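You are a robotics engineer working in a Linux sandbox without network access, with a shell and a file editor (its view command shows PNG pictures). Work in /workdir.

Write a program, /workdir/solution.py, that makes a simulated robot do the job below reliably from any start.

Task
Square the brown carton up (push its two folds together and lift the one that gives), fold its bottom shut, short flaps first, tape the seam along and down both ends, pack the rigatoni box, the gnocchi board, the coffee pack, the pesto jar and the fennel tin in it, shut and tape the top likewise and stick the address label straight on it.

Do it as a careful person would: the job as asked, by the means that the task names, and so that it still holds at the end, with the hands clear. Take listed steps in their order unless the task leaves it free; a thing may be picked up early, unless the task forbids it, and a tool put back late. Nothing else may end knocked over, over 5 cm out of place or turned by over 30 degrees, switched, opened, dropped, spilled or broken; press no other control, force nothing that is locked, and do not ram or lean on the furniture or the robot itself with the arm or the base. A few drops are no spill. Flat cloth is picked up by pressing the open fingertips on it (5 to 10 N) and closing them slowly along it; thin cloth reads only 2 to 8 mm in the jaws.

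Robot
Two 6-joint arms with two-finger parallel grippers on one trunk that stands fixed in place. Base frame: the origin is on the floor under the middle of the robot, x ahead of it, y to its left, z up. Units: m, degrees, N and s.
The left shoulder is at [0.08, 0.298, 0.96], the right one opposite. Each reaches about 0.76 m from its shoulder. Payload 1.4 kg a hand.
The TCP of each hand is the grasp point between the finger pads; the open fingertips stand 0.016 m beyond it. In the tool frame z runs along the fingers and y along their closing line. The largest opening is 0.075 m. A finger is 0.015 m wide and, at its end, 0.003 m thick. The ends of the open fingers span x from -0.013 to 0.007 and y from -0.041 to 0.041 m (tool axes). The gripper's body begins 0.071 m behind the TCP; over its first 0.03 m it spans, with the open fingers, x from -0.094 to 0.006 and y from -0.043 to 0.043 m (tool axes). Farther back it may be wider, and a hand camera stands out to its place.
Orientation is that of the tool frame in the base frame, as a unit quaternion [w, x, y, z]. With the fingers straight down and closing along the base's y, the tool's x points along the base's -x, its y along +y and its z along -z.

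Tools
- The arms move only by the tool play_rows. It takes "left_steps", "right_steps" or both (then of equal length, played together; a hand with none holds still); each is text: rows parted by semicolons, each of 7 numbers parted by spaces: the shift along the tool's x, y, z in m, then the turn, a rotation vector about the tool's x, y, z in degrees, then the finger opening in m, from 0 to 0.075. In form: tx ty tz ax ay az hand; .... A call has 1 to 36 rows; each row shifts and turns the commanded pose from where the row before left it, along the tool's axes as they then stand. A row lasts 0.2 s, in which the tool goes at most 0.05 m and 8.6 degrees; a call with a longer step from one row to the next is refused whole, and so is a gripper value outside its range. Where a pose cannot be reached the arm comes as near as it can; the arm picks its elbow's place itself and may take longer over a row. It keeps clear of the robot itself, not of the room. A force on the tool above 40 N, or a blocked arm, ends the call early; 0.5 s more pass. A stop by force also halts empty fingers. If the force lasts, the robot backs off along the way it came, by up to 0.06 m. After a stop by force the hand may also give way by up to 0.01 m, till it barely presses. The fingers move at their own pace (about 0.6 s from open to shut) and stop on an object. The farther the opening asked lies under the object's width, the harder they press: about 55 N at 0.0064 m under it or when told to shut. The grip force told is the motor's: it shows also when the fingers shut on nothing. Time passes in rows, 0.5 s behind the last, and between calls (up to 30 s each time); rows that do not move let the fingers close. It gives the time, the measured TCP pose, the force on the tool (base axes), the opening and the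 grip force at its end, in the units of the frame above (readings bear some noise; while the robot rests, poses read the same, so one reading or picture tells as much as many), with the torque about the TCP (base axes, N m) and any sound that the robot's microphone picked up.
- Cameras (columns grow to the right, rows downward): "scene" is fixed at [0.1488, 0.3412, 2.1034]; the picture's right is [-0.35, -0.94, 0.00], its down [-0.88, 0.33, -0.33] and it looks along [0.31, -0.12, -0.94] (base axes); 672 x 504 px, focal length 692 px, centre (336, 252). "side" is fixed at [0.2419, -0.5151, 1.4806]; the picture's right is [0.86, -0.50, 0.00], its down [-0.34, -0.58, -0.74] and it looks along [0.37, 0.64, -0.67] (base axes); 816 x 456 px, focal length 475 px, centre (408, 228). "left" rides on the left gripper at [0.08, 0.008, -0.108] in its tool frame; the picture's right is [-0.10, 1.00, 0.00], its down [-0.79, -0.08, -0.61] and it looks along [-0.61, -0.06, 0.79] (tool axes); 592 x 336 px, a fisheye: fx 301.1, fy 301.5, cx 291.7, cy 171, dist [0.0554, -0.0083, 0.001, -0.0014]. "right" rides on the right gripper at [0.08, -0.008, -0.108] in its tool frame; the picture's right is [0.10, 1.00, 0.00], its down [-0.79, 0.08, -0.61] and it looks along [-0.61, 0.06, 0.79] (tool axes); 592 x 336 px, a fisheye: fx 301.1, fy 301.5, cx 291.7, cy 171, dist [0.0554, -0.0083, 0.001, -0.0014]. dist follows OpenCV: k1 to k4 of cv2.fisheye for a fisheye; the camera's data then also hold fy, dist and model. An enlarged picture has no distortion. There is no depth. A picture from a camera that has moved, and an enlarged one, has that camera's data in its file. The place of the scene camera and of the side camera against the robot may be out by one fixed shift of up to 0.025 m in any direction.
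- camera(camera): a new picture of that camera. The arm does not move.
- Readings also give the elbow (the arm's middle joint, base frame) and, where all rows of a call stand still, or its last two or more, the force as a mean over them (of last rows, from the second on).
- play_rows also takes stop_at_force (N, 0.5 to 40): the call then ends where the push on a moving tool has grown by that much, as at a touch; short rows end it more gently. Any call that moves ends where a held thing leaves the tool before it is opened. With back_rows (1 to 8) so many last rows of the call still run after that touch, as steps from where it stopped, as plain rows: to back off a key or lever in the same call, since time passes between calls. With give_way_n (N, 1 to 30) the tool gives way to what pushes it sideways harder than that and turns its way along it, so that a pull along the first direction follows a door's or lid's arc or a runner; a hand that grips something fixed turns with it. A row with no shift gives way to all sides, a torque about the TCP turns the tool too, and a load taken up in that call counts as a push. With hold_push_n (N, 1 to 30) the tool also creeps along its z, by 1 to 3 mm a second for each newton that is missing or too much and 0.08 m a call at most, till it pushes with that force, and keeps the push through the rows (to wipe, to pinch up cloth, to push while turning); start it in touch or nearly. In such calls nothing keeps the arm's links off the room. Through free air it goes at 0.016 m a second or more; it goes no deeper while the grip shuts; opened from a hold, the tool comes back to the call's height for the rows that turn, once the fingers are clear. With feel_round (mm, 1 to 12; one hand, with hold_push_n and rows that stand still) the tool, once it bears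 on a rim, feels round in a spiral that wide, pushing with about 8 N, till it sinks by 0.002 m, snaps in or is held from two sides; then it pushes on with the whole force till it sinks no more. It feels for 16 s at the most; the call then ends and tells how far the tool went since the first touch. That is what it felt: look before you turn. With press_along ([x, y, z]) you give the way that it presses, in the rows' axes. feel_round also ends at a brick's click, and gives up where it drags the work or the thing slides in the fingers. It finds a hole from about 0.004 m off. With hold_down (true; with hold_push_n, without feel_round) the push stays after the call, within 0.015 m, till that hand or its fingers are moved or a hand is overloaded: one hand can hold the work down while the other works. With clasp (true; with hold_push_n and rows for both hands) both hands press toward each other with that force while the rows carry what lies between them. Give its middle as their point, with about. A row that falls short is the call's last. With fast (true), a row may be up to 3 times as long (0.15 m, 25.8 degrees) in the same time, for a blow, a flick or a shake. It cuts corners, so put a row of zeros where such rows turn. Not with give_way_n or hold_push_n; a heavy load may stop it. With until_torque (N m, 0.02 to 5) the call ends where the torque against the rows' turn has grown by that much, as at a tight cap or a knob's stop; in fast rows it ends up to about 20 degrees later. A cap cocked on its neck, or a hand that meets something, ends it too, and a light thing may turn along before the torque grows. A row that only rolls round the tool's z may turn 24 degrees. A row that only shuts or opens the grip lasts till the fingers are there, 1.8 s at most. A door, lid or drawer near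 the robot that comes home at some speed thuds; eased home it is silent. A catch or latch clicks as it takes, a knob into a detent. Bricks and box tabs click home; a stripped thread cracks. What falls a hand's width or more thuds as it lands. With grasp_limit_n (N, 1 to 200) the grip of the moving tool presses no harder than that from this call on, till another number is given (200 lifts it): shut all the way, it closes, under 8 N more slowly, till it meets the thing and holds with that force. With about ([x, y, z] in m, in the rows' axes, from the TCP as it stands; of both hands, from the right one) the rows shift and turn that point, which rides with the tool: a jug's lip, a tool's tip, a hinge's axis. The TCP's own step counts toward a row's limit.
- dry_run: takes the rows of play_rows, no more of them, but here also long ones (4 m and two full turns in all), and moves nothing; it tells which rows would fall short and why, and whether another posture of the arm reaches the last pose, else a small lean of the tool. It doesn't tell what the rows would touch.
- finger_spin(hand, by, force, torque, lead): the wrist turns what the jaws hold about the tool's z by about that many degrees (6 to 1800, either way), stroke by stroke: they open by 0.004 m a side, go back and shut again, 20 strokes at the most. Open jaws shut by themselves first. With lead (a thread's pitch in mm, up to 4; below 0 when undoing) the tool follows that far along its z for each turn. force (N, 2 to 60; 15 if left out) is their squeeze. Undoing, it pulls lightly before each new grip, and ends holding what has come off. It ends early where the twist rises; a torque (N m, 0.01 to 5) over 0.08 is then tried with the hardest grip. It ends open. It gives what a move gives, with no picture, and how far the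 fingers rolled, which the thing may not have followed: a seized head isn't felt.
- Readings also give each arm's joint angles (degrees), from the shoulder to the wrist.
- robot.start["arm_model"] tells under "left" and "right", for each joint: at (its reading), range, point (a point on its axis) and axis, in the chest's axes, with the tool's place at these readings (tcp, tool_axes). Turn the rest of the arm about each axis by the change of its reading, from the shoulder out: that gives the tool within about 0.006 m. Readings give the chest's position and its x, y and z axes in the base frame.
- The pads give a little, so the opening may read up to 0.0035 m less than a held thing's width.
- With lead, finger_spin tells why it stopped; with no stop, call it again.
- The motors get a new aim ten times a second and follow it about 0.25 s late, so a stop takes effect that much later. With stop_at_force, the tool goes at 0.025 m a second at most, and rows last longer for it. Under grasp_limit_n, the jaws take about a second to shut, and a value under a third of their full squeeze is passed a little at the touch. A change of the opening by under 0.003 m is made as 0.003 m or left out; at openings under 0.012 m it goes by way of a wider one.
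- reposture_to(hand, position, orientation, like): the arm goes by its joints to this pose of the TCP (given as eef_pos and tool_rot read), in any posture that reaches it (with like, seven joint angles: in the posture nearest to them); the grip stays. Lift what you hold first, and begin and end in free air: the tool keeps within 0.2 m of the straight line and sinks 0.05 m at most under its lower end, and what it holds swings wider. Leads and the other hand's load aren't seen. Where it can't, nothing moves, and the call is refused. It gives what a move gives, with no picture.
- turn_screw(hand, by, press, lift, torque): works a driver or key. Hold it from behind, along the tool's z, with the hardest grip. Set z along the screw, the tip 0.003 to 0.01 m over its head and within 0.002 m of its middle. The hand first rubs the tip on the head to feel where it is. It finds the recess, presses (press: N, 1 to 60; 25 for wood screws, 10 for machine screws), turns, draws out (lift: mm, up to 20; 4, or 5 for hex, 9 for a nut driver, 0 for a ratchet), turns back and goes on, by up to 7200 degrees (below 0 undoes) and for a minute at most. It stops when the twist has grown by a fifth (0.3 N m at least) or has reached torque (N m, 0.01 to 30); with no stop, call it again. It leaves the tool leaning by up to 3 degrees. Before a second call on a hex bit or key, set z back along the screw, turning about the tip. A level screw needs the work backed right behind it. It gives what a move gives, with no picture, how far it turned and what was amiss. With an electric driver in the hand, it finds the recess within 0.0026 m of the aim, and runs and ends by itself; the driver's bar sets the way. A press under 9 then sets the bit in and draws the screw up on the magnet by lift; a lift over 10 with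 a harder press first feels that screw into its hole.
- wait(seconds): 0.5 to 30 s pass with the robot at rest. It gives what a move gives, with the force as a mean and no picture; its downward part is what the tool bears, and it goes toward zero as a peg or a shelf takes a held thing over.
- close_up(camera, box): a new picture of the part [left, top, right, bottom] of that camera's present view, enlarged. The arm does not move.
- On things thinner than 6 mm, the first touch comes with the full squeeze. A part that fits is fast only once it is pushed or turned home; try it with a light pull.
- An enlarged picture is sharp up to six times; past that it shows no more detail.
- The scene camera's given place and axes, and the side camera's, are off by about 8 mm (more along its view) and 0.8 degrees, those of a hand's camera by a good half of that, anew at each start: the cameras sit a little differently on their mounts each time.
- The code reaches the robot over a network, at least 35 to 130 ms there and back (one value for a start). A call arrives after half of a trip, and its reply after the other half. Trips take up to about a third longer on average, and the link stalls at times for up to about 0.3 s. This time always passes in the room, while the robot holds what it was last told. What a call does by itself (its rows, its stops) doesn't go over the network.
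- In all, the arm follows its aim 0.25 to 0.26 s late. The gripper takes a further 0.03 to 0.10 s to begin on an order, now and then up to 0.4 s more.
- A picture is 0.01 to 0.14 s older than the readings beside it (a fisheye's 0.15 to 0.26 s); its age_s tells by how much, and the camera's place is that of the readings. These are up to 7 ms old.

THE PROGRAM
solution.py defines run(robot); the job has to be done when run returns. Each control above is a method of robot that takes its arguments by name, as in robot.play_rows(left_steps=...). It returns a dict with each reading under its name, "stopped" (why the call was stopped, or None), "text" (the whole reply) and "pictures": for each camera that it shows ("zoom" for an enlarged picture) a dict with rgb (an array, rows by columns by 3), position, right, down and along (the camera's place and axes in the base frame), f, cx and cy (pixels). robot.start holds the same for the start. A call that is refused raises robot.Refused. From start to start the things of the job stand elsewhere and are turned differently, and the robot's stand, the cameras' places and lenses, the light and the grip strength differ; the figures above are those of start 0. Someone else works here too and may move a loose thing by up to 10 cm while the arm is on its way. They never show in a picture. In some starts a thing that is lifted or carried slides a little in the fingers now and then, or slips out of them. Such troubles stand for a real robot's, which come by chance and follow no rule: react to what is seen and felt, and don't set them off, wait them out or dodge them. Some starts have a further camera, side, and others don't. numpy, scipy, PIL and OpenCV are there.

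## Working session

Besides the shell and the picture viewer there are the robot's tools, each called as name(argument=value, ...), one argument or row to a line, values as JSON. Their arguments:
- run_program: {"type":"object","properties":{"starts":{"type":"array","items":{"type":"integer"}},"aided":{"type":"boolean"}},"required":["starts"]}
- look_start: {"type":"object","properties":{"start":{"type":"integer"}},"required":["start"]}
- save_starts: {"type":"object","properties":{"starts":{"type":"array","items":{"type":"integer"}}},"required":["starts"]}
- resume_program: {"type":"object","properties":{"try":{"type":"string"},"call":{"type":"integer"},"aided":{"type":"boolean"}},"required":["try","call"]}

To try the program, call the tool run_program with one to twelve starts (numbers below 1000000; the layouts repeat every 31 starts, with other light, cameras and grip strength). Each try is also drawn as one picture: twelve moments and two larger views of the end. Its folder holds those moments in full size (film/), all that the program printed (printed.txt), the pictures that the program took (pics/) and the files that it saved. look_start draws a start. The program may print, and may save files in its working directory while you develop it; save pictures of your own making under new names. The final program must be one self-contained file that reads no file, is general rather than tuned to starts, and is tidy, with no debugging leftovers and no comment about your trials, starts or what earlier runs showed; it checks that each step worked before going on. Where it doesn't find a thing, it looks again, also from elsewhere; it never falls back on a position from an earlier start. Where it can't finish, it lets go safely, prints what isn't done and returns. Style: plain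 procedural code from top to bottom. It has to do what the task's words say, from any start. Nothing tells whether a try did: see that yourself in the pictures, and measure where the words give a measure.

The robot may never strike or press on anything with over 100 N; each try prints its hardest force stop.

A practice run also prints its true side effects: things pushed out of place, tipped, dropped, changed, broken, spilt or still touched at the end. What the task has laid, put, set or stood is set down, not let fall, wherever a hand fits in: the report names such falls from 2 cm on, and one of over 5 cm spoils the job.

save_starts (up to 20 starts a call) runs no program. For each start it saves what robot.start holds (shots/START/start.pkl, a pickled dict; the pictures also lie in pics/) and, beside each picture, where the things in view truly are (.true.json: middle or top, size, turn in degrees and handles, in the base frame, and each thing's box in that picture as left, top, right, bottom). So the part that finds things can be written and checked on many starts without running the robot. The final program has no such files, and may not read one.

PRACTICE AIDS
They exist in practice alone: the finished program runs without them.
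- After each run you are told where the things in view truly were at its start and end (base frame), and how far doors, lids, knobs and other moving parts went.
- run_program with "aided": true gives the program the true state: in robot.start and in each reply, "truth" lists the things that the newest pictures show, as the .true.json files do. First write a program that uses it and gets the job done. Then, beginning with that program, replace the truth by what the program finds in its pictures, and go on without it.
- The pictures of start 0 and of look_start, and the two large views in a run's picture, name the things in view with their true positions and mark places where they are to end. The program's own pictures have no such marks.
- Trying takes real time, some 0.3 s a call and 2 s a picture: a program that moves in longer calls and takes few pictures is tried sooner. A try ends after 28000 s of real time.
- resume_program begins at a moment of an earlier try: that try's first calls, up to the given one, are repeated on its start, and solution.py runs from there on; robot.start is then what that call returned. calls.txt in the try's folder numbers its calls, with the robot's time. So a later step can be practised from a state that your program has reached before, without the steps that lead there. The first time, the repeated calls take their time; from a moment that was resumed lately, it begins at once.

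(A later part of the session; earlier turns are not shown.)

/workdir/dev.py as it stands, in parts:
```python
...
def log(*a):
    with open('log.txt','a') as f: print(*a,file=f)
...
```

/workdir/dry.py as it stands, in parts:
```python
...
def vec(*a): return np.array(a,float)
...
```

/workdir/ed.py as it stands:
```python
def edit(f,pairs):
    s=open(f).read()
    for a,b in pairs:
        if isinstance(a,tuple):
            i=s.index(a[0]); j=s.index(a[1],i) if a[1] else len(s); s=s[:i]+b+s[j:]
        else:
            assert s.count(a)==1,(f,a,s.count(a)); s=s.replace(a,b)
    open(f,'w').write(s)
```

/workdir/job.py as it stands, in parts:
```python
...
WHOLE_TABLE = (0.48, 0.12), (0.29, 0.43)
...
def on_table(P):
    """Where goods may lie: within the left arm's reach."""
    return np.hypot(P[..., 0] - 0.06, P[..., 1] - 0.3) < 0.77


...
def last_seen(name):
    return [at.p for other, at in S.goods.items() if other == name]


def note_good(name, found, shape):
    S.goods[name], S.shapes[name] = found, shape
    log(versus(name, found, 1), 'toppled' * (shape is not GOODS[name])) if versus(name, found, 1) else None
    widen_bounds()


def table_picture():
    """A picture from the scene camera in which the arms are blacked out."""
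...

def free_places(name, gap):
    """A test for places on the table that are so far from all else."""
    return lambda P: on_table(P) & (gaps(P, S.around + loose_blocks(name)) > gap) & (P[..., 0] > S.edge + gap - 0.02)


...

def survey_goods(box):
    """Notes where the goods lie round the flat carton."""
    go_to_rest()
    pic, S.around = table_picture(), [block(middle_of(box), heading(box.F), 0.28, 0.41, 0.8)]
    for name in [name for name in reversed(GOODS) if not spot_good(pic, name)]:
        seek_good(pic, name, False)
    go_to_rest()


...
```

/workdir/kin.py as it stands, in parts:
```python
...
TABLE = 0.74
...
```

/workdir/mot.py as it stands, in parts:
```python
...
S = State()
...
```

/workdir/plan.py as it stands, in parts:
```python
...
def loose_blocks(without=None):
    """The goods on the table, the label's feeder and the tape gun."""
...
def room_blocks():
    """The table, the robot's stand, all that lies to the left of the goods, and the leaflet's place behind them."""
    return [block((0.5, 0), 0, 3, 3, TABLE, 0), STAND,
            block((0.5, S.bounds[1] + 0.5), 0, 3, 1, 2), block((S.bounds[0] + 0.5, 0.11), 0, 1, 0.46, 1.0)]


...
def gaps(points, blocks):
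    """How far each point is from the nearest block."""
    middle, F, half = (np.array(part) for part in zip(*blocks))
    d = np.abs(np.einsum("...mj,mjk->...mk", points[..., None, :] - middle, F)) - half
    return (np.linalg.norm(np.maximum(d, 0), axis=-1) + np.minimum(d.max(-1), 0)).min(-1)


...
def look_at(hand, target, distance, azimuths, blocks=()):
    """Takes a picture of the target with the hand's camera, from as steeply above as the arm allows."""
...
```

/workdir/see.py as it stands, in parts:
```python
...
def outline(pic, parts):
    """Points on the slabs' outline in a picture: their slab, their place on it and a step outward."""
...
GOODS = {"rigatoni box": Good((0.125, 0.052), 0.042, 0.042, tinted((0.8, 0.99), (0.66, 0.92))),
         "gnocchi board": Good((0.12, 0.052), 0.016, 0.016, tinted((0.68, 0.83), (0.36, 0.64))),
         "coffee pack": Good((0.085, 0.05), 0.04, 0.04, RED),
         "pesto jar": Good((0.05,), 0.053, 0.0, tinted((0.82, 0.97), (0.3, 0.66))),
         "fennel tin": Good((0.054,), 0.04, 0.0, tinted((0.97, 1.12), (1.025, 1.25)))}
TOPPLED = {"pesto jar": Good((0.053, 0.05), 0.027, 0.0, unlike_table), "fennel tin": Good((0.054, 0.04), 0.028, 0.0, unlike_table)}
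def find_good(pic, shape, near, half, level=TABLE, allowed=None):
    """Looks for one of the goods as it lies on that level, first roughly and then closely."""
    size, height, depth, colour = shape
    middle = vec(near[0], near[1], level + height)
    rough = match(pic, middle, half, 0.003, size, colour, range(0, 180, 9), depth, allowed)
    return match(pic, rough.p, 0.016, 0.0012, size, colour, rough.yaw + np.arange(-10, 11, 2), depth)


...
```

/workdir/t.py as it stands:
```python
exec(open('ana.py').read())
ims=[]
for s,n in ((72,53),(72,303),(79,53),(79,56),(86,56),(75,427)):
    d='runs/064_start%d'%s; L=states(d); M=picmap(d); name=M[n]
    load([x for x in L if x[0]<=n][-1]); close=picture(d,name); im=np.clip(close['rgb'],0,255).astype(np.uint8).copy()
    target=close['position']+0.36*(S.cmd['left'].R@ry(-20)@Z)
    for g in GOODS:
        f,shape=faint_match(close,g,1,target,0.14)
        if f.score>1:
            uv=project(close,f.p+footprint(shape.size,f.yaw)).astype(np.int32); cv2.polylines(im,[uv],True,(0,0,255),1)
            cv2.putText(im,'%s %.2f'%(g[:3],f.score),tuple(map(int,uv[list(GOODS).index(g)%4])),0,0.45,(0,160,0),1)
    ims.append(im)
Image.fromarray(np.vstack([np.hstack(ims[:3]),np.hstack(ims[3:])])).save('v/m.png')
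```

View /workdir/v/m.png

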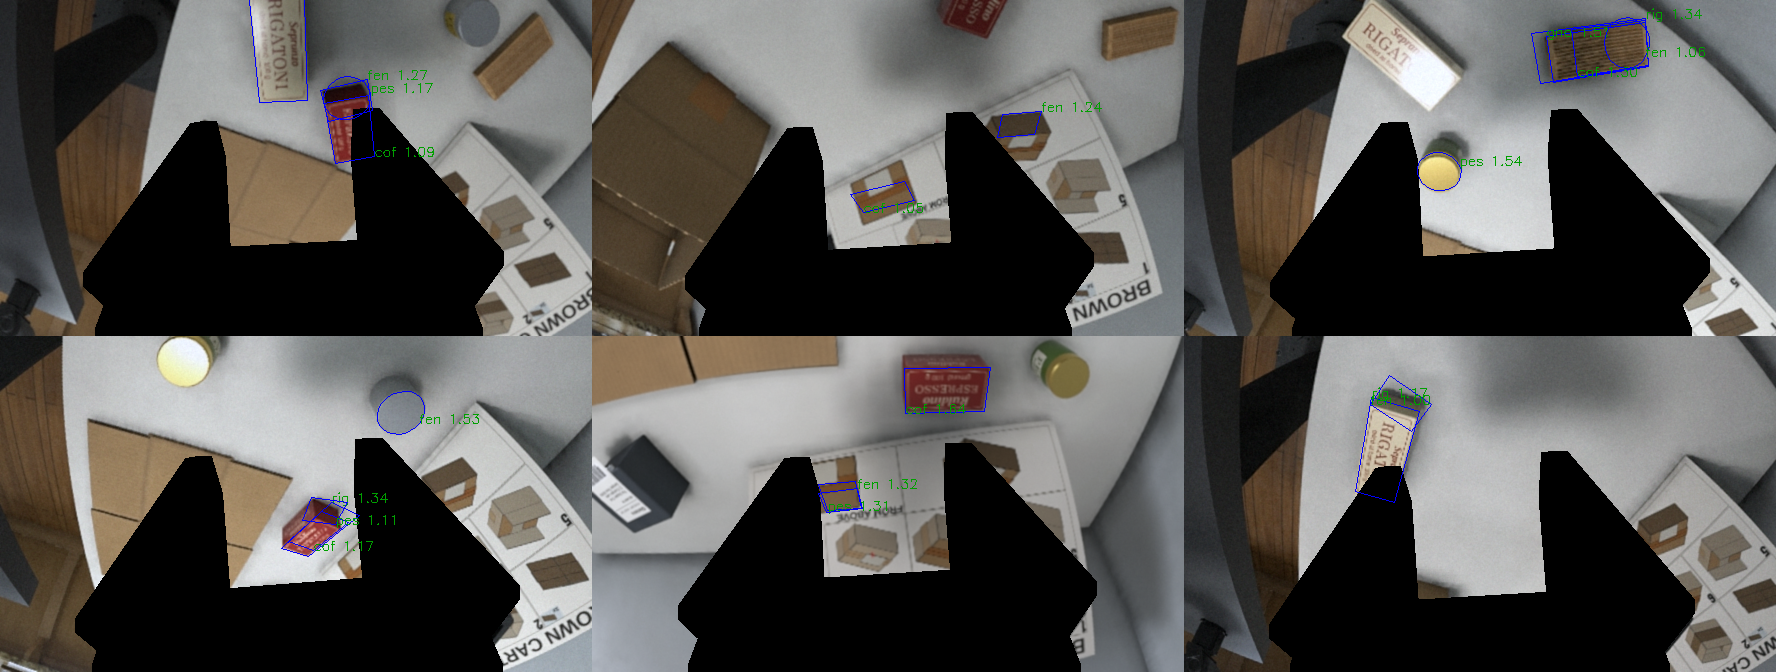

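```bash
cd /workdir && export OMP_NUM_THREADS=1 OPENBLAS_NUM_THREADS=1 && python3 - <<'E'
from ed import edit
edit('job.py',[(('def free_places(name, gap):','def survey_goods(box):'),'''def free_places(name, gap, blocks=()):
    """A test for places on the table that are so far from all else."""
    return lambda P: on_table(P) & (gaps(P, [*S.around, *loose_blocks(name), *blocks]) > gap) & (P[..., 0] > S.edge + gap - 0.02)


def spot_good(pic, name):
    """Notes where the picture shows one of the goods on the table, by its colour and outline."""
    for near, half in [(p, 0.12) for p in last_seen(name)] + [WHOLE_TABLE]:
        found = find_good(pic, GOODS[name], near, half, allowed=free_places(name, 0.005))
        if found.score > 1.3:
            note_good(name, found, GOODS[name])
            return True
    return False


def faint_match(pic, name, handled, near, half):
    """The best place and shape for one whose colour may be lost in glare. One that was handled may have toppled."""
    shapes = [GOODS[name], GOODS[name]._replace(colour=unlike_table)] + ([TOPPLED[name]] if handled and name in TOPPLED else [])
    finds = [find_good(pic, shape, near, half, allowed=free_places(name, 0.02, room_blocks()[2:] if k else ())) for k, shape in enumerate(shapes)]
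    best = np.argmax([found.score for found in finds])
    return finds[best], shapes[best] if best == 2 else GOODS[name]


def seek_good(pic, name, handled):
    """Looks for one that the picture doesn't show well: with the left hand's camera, and past the arm's new place."""
    if not handled and any(faint_match(pic, name, handled, p, 0.008)[0].score > 0.9 for p in last_seen(name)):
        return True
    hint = faint_match(pic, name, handled, *WHOLE_TABLE)[0]
    log('seek', name[:3], '%.2f' % hint.score)
    for target in last_seen(name) + [hint.p] * (hint.score > 0.75) + [vec(x, y, TABLE) for x, y in ((0.36, 0.27), (0.53, 0.33), (0.53, 0.1))]:
        for _ in range(2):
            close, far = look_at("left", target, 0.36, (-60, -30, 0), S.around), table_picture()
            if spot_good(close, name) or spot_good(far, name):
                return True
            found, shape = faint_match(close, name, handled, target, 0.16)
            aimed, target = np.linalg.norm((found.p - target)[:2]) < 0.05, found.p
            backing = max(faint_match(view, name, handled, target, 0.01)[0].score for view in (pic, far))
            log('faint %.2f %.2f' % (found.score, backing), aimed)
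            if aimed and (found.score > 1.25 or min(found.score, backing) > 0.95):
                note_good(name, found, shape)
                return True
            if aimed or found.score < 0.7:
                break
    return False


''')])
E
python3 t.py; cat dry.py
```

```text
# kinematic dry run: dry.py exp.py [layouts]
import sys,os,pickle,json,glob,subprocess
import numpy as np
subprocess.run(['python3','build.py',sys.argv[1]]); src=open('solution.py').read()
def things(n):
    T={}
    for x in glob.glob('/workdir/shots/%d/pics/*.true.json'%n): T.update({t['name']:t for t in json.load(open(x))['things']})
    return T
exec(open('lay.py').read().split('def corners')[0].split('\n',1)[1].replace("'shots/","'/workdir/shots/"))
D="/tmp/dry%d"%os.getpid(); os.makedirs(D); os.chdir(D)
def vec(*a): return np.array(a,float)
for n in ([int(a) for a in sys.argv[2:]] or range(31)):
    G={}; exec(src,G); rz=G['rz']; Rot=G['Rot']; S=G['S']; T=things(n)
    for f in glob.glob('*'): os.remove(f)
    class Fake:
        Refused=KeyError
        def __init__(s):
            s.start=pickle.load(open('/workdir/shots/%d/start.pkl'%n,'rb')); s.r={k:v for k,v in s.start.items() if k not in('pictures','truth')}; s.r.update(text='heard: rip, snap',stopped=None)
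        def play_rows(s,**a):
            for h in G['SIDE']:
                if h+'_steps' in a:
                    p,R=S.sent[h]; q=Rot.from_matrix(R).as_quat(); rows=a[h+'_steps'].split(';')
                    s.r[h+'_eef_pos']=list(p); s.r[h+'_tool_rot']=[q[3],*q[:3]]; s.r[h+'_grip_width']=float(rows[-1].split()[-1]) or 0.022
            s.r['time_s']=round(s.r['time_s']+0.2*len(rows)+0.6,1); return dict(s.r)
        def wait(s,seconds): s.r['time_s']+=seconds; return dict(s.r)
    c=T['brown carton']; yaw=c['yaw']+90
    flat=G['lying'](vec(*c['centre'])-0.085*rz(yaw)@G['Y'],yaw,2)
    lab=T['address label']; edge={0:.32,3:.315,5:.165,7:.21,9:.22,10:.27,14:.365,19:.18,24:.16,28:.215}.get(n,max(0.16,min(c['centre'][0]-0.17,lab['centre'][0]-0.42)))
    def study():
        G['play']({h:G['joint_path'](h,G['REST']) for h in G['SIDE']}); S.gauge=(np.eye(3),0,0)
        k=[len(G['study_postures'](h,flat)) for h in G['SIDE']] if os.environ.get('POST') else [10]
        if min(k)<10: G['log']('postures',k)
        return flat
    def survey(b):
        S.roller=-G['GUN_GRASP'].T@G['HANDLE']; S.edge=edge; S.goods={g:G['Find'](vec(*T[g]['centre'][:2],0.74+T[g]['size'][2]),T[g]['yaw'],2) for g in G['GOODS']}
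        S.label=G['Find'](vec(*lab['centre']),lab['yaw']+90,2); S.gun=G['Find'](vec(edge+0.25,min(-0.36,max(-0.51,c['centre'][1]-0.41)),0.792),10,2)
        S.bounds=vec(max(0.55,S.edge+0.38),0.44); G['widen_bounds']()
    def locate(*guesses):
        box=guesses[0]; G['watch'](box); G['log']('at','%.0f,%.0f/%.0f'%(*G['middle_of'](box)[:2]*100,G['heading'](box.F))) if np.abs(box.c-getattr(S,'was',0)).max()>0.001 else 0; S.was=box.c; S.around=[G['carton_block'](box)]; return G['Fit'](1,box,G['shape_of'](box))
    def find_gun(close): G['look_at']('right',S.gun.p+vec(-0.07,-0.012,0),0.29,(-80,100),S.around); return S.gun
    G.update(study_carton=study,survey=survey,locate=locate,find_gun=find_gun,snap=lambda *a,**k:None,peek=lambda *a,**k:None,mark=lambda *a:None,feel=lambda *a,**k:0.012,effort=lambda h:S.cmd[h].push,snapshot=lambda:0)
    G['survey_goods']=lambda b:0
    if os.path.exists('/workdir/dry2.py'): exec(open('/workdir/dry2.py').read())
    G['run'](Fake())
    L=open('log.txt').read().split('\n'); W={}
    for l in L:
        if l.startswith('EASED'):
            w=l.split(); k=w[1][0]+':'+w[3][:8]; v=(int(w[-2][:-3]),int(w[-1][:-2])); W[k]=tuple(np.maximum(W.get(k,(0,0)),v))
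    if len(sys.argv)==3: print('\n'.join(L))
    else: print(n,' '.join(l[3:].replace('  ',' ') for l in L if l.startswith('at ')),'|',' '.join('%s %d/%d'%(k,*v) for k,v in W.items() if k[2:]!='watch' and v[0]+v[1]>11),' '.join(l[5:] for l in L if l.startswith('plan') or l.startswith('room') and int(l.split()[1])>int(l.split()[2])),*[l for l in L if not l.startswith(('l ','r ','handle','sunk','left','plan','END','EASED','at ','survey','gun','END','drop','edge','far wall','  short','  long',' c','cut','again','hover','w ','in ','label','stuck','spot','room','up','on ','over','back','still','marks'))])
```

View /workdir/v/m.png

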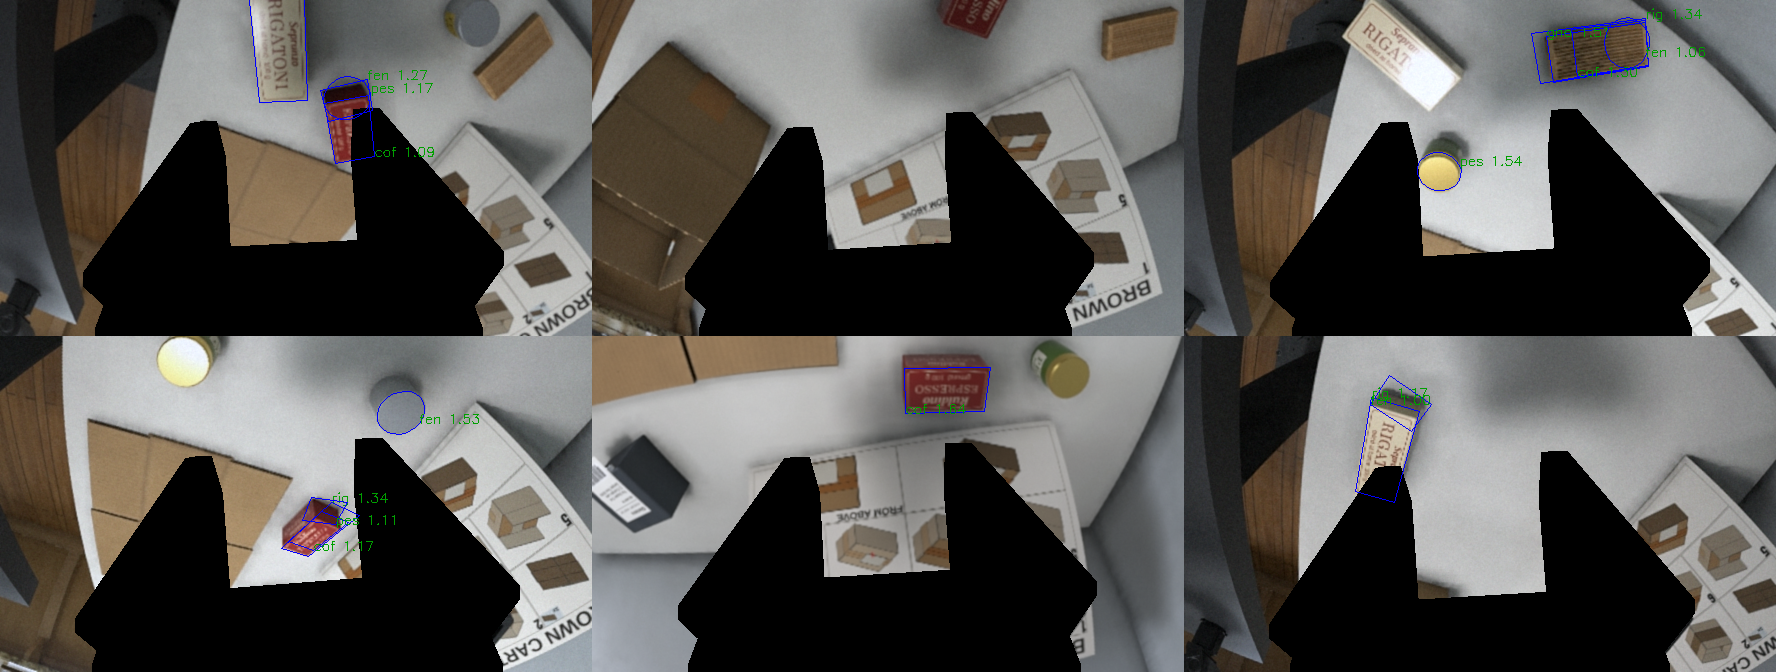

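```bash
cd /workdir && ls && wc -l kin.py mot.py see.py plan.py job.py pack.py && grep -n "^def " job.py
```

```text
a1.py
a2.py
a3.py
ana.py
bak1
bak2
bak3
bak4
bak5
bak6
box89.txt
build.py
cal.pkl
cal.py
cal2.pkl
cal2.py
cal3.py
cal4.py
col.py
dev.py
dry.py
dry2.py
e1.py
e10.py
e11.py
e12.py
e13.py
e14.py
e15.py
e16.py
e17.py
e18.py
e19.py
e2.py
e20.py
e21.py
e22.py
e23.py
e24.py
e25.py
e3.py
e4.py
e5.py
e6.py
e7.py
e8.py
e8b.py
e8c.py
e9.py
ed.py
f1.py
f2.py
f3.py
f4.py
f5.py
g1.py
g1d.py
g2.py
gen.py
job.py
job_old.py
job_v2.py
job_v3.py
kin.py
l2.sh
lay.py
lg.sh
log.txt
mont.py
mot.py
pack.py
parts.txt
pics
plan.py
rs.sh
runs
see.py
sh.sh
shots
slot.py
solution.py
start0
t.py
t1.py
t2.sh
tab.py
tcal.pkl
tcal.py
tp.py
tr.sh
tsnd.py
util.py
v
vcol.py
vgood.py
vhov.py
vlat.py
vloc.py
vsur.py
vtape.py
x.py
   100 kin.py
   216 mot.py
   413 see.py
   172 plan.py
   937 job.py
   363 pack.py
  2201 total
8:def need(result, what):
14:def doubt(place, name):
21:def both(pairs):
25:def put_back(hand):
36:def back_off():
55:def unload(hand):
60:def tried(action, *args):
71:def study_postures(hand, box, count=10):
97:def study_carton():
121:def hub_of(handle):
125:def find_gun(close):
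144:def on_table(P):
149:def widen_bounds():
156:def last_seen(name):
160:def note_good(name, found, shape):
166:def table_picture():
178:def free_places(name, gap, blocks=()):
183:def spot_good(pic, name):
193:def faint_match(pic, name, handled, near, half):
201:def seek_good(pic, name, handled):
224:def survey_goods(box):
233:def survey(box):
245:def at_left_fold(base, angle, newtons, off=0.0, up=0.0):
252:def toward_left_fold(base, angle):
256:def at_right_fold(base, gap, angle, newtons, lift=0.005, off=0.0, down=0.0):
263:def round_right_fold(base, angle, newtons=0.0, down=0.0, off=0.0, back=0.0):
270:def base_of(box):
275:def lying_on(base, angles):
279:def at_folds(box, along, off=0.0, up=0.0, newtons=0.0):
286:def slide_flat(box, shift, along):
296:def cramped(box):
305:def make_room(box, bother):
321:def feel_table(base):
332:def break_creases(base, gap):
352:def roomy_base(base, start):
362:def swing_walls(base, start, end):
385:def square_up(box):
406:def clasping(middle, yaw, pitches, half, newtons=0.0):
413:def easy_pitches(places, half, liked=35):
419:def over_clasp(point, yaw):
423:def clasp(point, yaw, pitches, newtons):
429:def unclasp(point, yaw, pitches):
434:def shift_carton(box, goal):
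447:def holding(box):
452:def bring_carton(box, goal):
466:def tipping(box, hold):
470:def tip_over(box, goal, hold):
485:def lying_spot(lower, hold):
489:def tipping_spot():
493:def stand_up(box, goal, hold):
502:def stand_on_flaps(box):
516:def turn_upright(box):
532:def on_short_flap(box, hand, angle, newtons=0.0, off=0.0):
540:def on_short_flaps(box, angle, newtons=0.0, off=0.0):
544:def astride(box, lean, gap, up, along=0.085, down=0.0):
551:def on_long_flap(box, hand, angle, radius, along, off=0.0, push=ZERO):
564:def inside_long_flaps(box, across, up, newtons=0.0):
569:def spread_long_flaps(box):
578:def fold_short_flaps(box):
595:def lean_far_flap(box):
613:def flap_way(box, hand, angle, newtons=0.0, off=0.0):
619:def press_long_flap(box, hand, backing):
635:def fold_long_flaps(box):
654:def folding(box):
659:def fold_flaps(box):
681:def at_handle(gun, yaw, hand_yaw, up=0.0, grip=None, pivot=HUB, shift=ZERO):
687:def yaw_in_reach(gun, pivot=HUB):
696:def fetch_gun():
721:def lay_gun_down():
736:def return_gun():
752:def gun_way(box, along, up, slope, forward=0.0, down=0.0):
760:def across_seam(box, up, grip, newtons=0.0, backing=0.0):
764:def beside_seam(box, up, newtons=0.0, forward=0.0):
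768:def roller_along(box):
772:def hold_flaps(box):
782:def taping(box):
787:def press_firmer():
791:def roll_on_wall(box):
812:def roll_along(box, places):
817:def roll_up(box):
837:def roll_to_rim(box):
848:def roll_down(box):
866:def lay_tape(box):
883:def cut_tape(box):
899:def is_taped(box):
910:def tape_seam(box, next_spot):
932:def tape_bottom(box):
936:def tape_top(box):
```

```bash
cd /workdir && sed -n 1,243p job.py
```

```text
OTHER = {"left": "right", "right": "left"}
INNER_FINGER = TIP + 0.039 * Y
WHOLE_TABLE = (0.48, 0.12), (0.29, 0.43)


def need(result, what):
    if not result:
        raise Unfinished(what)
    return result


def doubt(place, name):
    """Breaks a move off for a new look, unless such a look has just shown the thing at this same place."""
    if np.linalg.norm(place - S.doubted) > 0.005:
        S.doubted = place
        raise Stopped("the %s is not where it was seen" % name)


def both(pairs):
    return {h: [pair[h] for pair in pairs] for h in SIDE}


def put_back(hand):
    """Sets what the hand holds down where it was taken."""
    source, here = S.sources[hand], Way(*pose(hand), 0)
    if np.linalg.norm((source.p - here.p)[:2]) > 0.03:
        high = max(here.p[2] + 0.08, 1.0 if hand == "right" else 0.85)
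        play({hand: [raised(here, high - here.p[2])]}, step=0.015)
        play({hand: swing_path(hand, raised(source, high - source.p[2]))}, step=0.02, swing=5)
    play({hand: [raised(source, 0.02)]}, step=0.02)
    play({hand: [source]}, step=0.008, rest=1)


def back_off():
    """Puts back what the hands hold, opens them and draws them back and up."""
    call("wait", seconds=1)
    for hand in SIDE:
        with suppress(Stopped):
            if hand in S.sources and width(hand) > 0.015:
                put_back(hand)
        unload(hand)
        way = Way(*pose(hand), max(S.cmd[hand].grip, min(0.075, width(hand) + 0.015)))
        with suppress(Stopped):
            if np.linalg.norm(way.p - arm_points(hand, REST)[4]) > 0.1:
                play({hand: [S.cmd[hand]._replace(grip=way.grip)]}, rest=2)
                paths = [[drawn_back(way, 0.6 * by), raised(drawn_back(way, by), max(0.02, 0.96 - way.p[2]))] for by in (0.07, 0.03, 0)]
                for path in sorted(paths, key=lambda path: strain([{hand: way} for way in path]) // 8):
                    with suppress(Stopped):
                        play({hand: path}, step=0.015)
                        break


def unload(hand):
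    S.point[hand], S.load[hand] = TIP, (0.0, ZERO)
    S.sources.pop(hand, None)


def tried(action, *args):
    """Runs an action; if a move of it is stopped, the hands back off."""
    try:
        action(*args)
        return True
    except Stopped as why:
        print("Stopped:", why)
        back_off()
        return False


def study_postures(hand, box, count=10):
    """Varied postures of one arm from which its camera sees most of the flat carton's outline."""
    random, s, middle = np.random.default_rng(4), SIDE[hand], middle_of(box)
    corners = middle + footprint((0.28, 0.41), heading(box.F))
    rim = np.array([np.linspace(a, b, 10) for a, b in zip(corners, np.roll(corners, 1, 0))])
    lens, (p0, R0), postures = S.robot.start["pictures"][hand], S.first[hand], []
    for _ in range(20000):
        p = middle + vec(random.uniform(-0.15, 0.1), s * random.uniform(-0.05, 0.28), random.uniform(0.15, 0.3))
        R = (rz(bearing(p - vec(0.06, 0.3 * s, 0))) @ ry(-random.uniform(-15, 45)) @ rx(random.uniform(-45, 45))
             @ DOWN @ rz(random.uniform(-100, 100)))
        q, spare = solve_arm(hand, p, R)
        eye = p + R @ CAMERA
        if spare < 6 or not 0.26 < p[0] < 0.56 or eye[2] < 0.93 or eye[0] < 0.2 or max(p[1], eye[1]) > 0.34:
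            continue
        u, v = (project(shifted(lens, eye, R @ R0.T), rim) - (lens["cx"], 0)).T
        seen = (np.abs(u) < 285) & (v > 5) & ((v < 140) | (v < 280) & ((np.abs(u) > v - 60) | (np.abs(u) < 60)))
        if (seen.sum(0) >= 3).sum() >= 3 and seen.sum() >= 22:
            postures.append(q)
        if len(postures) == count:
            break
    order = [REST]
    while postures:
        order.append(postures.pop(np.argmin([np.abs(q - order[-1]).max() for q in postures])))
    return order[1:]


def study_carton():
    """Finds the flat carton and learns from many views of it how far the arms and cameras are from their readings."""
    play({h: joint_path(h, REST) for h in SIDE}, step=0.04, rest=1)
    for _ in range(3):
        S.overview = snap("scene")
        box = find_flat_carton(S.overview)
        if not box:
            continue
        pics, high = [snap("scene", middle_of(box))], vec(0, -10, -15, 0, 0, 0)
        for hand in SIDE:
            postures = need(study_postures(hand, box), "the flat carton is out of the hands' sight")
            play({hand: joint_path(hand, (REST + postures[0]) / 2 + high)}, step=0.045, swing=8)
            for q in postures:
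                play({hand: joint_path(hand, q)}, step=0.045, swing=8, rest=2)
                pics.append(snap(hand))
            play({hand: joint_path(hand, (REST + q) / 2 + high, REST)}, step=0.045, swing=8)
        box, support = calibrate(pics, box)
        S.cmd = {h: Way(*true_pose(h, *S.sent[h], S.errors[h]), 0.075) for h in SIDE}
        again = fit_carton([snap("scene", middle_of(box))], box)
        if min(support.values()) > 0.45 and again.support > 0.4 and np.linalg.norm(again.box.c - box.c) < 0.004:
            return box
    raise Unfinished("the flat carton was not found")


def hub_of(handle):
    return handle._replace(p=handle.p + rz(handle.yaw) @ vec(0.128, 0.024, 0))


def find_gun(close):
    """Finds the tape gun's hub and yaw; with close, or where the scene camera doesn't show it, by the right hand's camera."""
    near = S.gun or Find(vec(S.edge + 0.25, -0.45, TABLE + 0.05), 10, 0)
    pic = snap("scene")
    for shift in ((0, 0), (0, 0), (-0.03, -0.08), (-0.03, 0.08), (0.08, 0), (-0.08, 0), None):
        hub = find_hub(pic, near.p, 0.2)
        handle = find_handle(pic, hub.p)
        whole = handle.score > 1.1 and np.linalg.norm(hub_of(handle).p - hub.p) < 0.025
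        log('gun %.2f %.2f %.0f' % (hub.score, handle.score, 1000 * np.linalg.norm(hub_of(handle).p - hub.p)))
        if hub.score > 0.8:
            near = Find(hub.p, handle.yaw if whole else near.yaw, 0)
        if hub.score > 0.8 and whole and not close:
            return hub_of(handle)
        if shift:
            target = near.p + rz(near.yaw) @ vec(-0.07, -0.012, 0) + vec(shift[0], shift[1] - 0.02, 0)
            pic, close = look_at("right", target, 0.32, (-80, 100), S.around), False
    raise Unfinished("the tape gun was not found")


def on_table(P):
    """Where goods may lie: within the left arm's reach."""
    return np.hypot(P[..., 0] - 0.06, P[..., 1] - 0.3) < 0.77


def widen_bounds():
    """Where goods lie there is table, so the wall beside them and the leaflet behind them are farther off."""
    for name, at in S.goods.items():
        far = (at.p + footprint(S.shapes[name].size, at.yaw)).max(0)[:2] + 0.035
        S.bounds = np.maximum(S.bounds, far * (at.p[1] < 0.25, 1))


def last_seen(name):
    return [at.p for other, at in S.goods.items() if other == name]


def note_good(name, found, shape):
    S.goods[name], S.shapes[name] = found, shape
    log(versus(name, found, 1), 'toppled' * (shape is not GOODS[name])) if versus(name, found, 1) else None
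    widen_bounds()


def table_picture():
    """A picture from the scene camera in which the arms are blacked out."""
    pic = snap("scene")
    for hand in SIDE:
        points, radii = arm_balls(hand, Way(*pose(hand), width(hand)))
        upper_arm = np.linspace(points[-1], vec(0.07, 0.3 * SIDE[hand], 0.96), 6)
        for point, radius in zip([*points, *upper_arm], [*radii, *[0.04] * 6]):
            size = (radius + 0.012) * pic["f"] / np.linalg.norm(point - pic["position"])
            cv2.circle(pic["rgb"], project(pic, point).astype(int).tolist(), int(size), (0, 0, 0), -1)
    return pic


def free_places(name, gap, blocks=()):
    """A test for places on the table that are so far from all else."""
    return lambda P: on_table(P) & (gaps(P, [*S.around, *loose_blocks(name), *blocks]) > gap) & (P[..., 0] > S.edge + gap - 0.02)


def spot_good(pic, name):
    """Notes where the picture shows one of the goods on the table, by its colour and outline."""
    for near, half in [(p, 0.12) for p in last_seen(name)] + [WHOLE_TABLE]:
        found = find_good(pic, GOODS[name], near, half, allowed=free_places(name, 0.005))
        if found.score > 1.3:
            note_good(name, found, GOODS[name])
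            return True
    return False


def faint_match(pic, name, handled, near, half):
    """The best place and shape for one whose colour may be lost in glare. One that was handled may have toppled."""
    shapes = [GOODS[name], GOODS[name]._replace(colour=unlike_table)] + ([TOPPLED[name]] if handled and name in TOPPLED else [])
    finds = [find_good(pic, shape, near, half, allowed=free_places(name, 0.02, room_blocks()[2:] if k else ())) for k, shape in enumerate(shapes)]
    best = np.argmax([found.score for found in finds])
    return finds[best], shapes[best] if best == 2 else GOODS[name]


def seek_good(pic, name, handled):
    """Looks for one that the picture doesn't show well: with the left hand's camera, and past the arm's new place."""
    if not handled and any(faint_match(pic, name, handled, p, 0.008)[0].score > 0.9 for p in last_seen(name)):
        return True
    hint = faint_match(pic, name, handled, *WHOLE_TABLE)[0]
    log('seek', name[:3], '%.2f' % hint.score)
    for target in last_seen(name) + [hint.p] * (hint.score > 0.75) + [vec(x, y, TABLE) for x, y in ((0.36, 0.27), (0.53, 0.33), (0.53, 0.1))]:
        for _ in range(2):
            close, far = look_at("left", target, 0.36, (-60, -30, 0), S.around), table_picture()
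            if spot_good(close, name) or spot_good(far, name):
                return True
            found, shape = faint_match(close, name, handled, target, 0.16)
            aimed, target = np.linalg.norm((found.p - target)[:2]) < 0.05, found.p
            backing = max(faint_match(view, name, handled, target, 0.01)[0].score for view in (pic, far))
            log('faint %.2f %.2f' % (found.score, backing), aimed)
            if aimed and (found.score > 1.25 or min(found.score, backing) > 0.95):
                note_good(name, found, shape)
                return True
            if aimed or found.score < 0.7:
                break
    return False


def survey_goods(box):
    """Notes where the goods lie round the flat carton."""
    go_to_rest()
    pic, S.around = table_picture(), [block(middle_of(box), heading(box.F), 0.28, 0.41, 0.8)]
    for name in [name for name in reversed(GOODS) if not spot_good(pic, name)]:
        seek_good(pic, name, False)
    go_to_rest()


def survey(box):
    """Notes where the table ends and where the other things lie."""
    pic = snap("scene")
    S.edge = min(near_table_edge(pic), middle_of(box)[0] - 0.09)
    S.bounds[0] = max(S.edge + 0.38, middle_of(box)[0] + 0.15)
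    found = find_label(pic, (0.65, -0.3), (0.22, 0.22), LABEL_LEVEL)
    S.label = found if found.score > 1.2 else None
    survey_goods(box)
    S.gun = S.gun_home = find_gun(False)
    S.roller = -GUN_GRASP.T @ HANDLE
```

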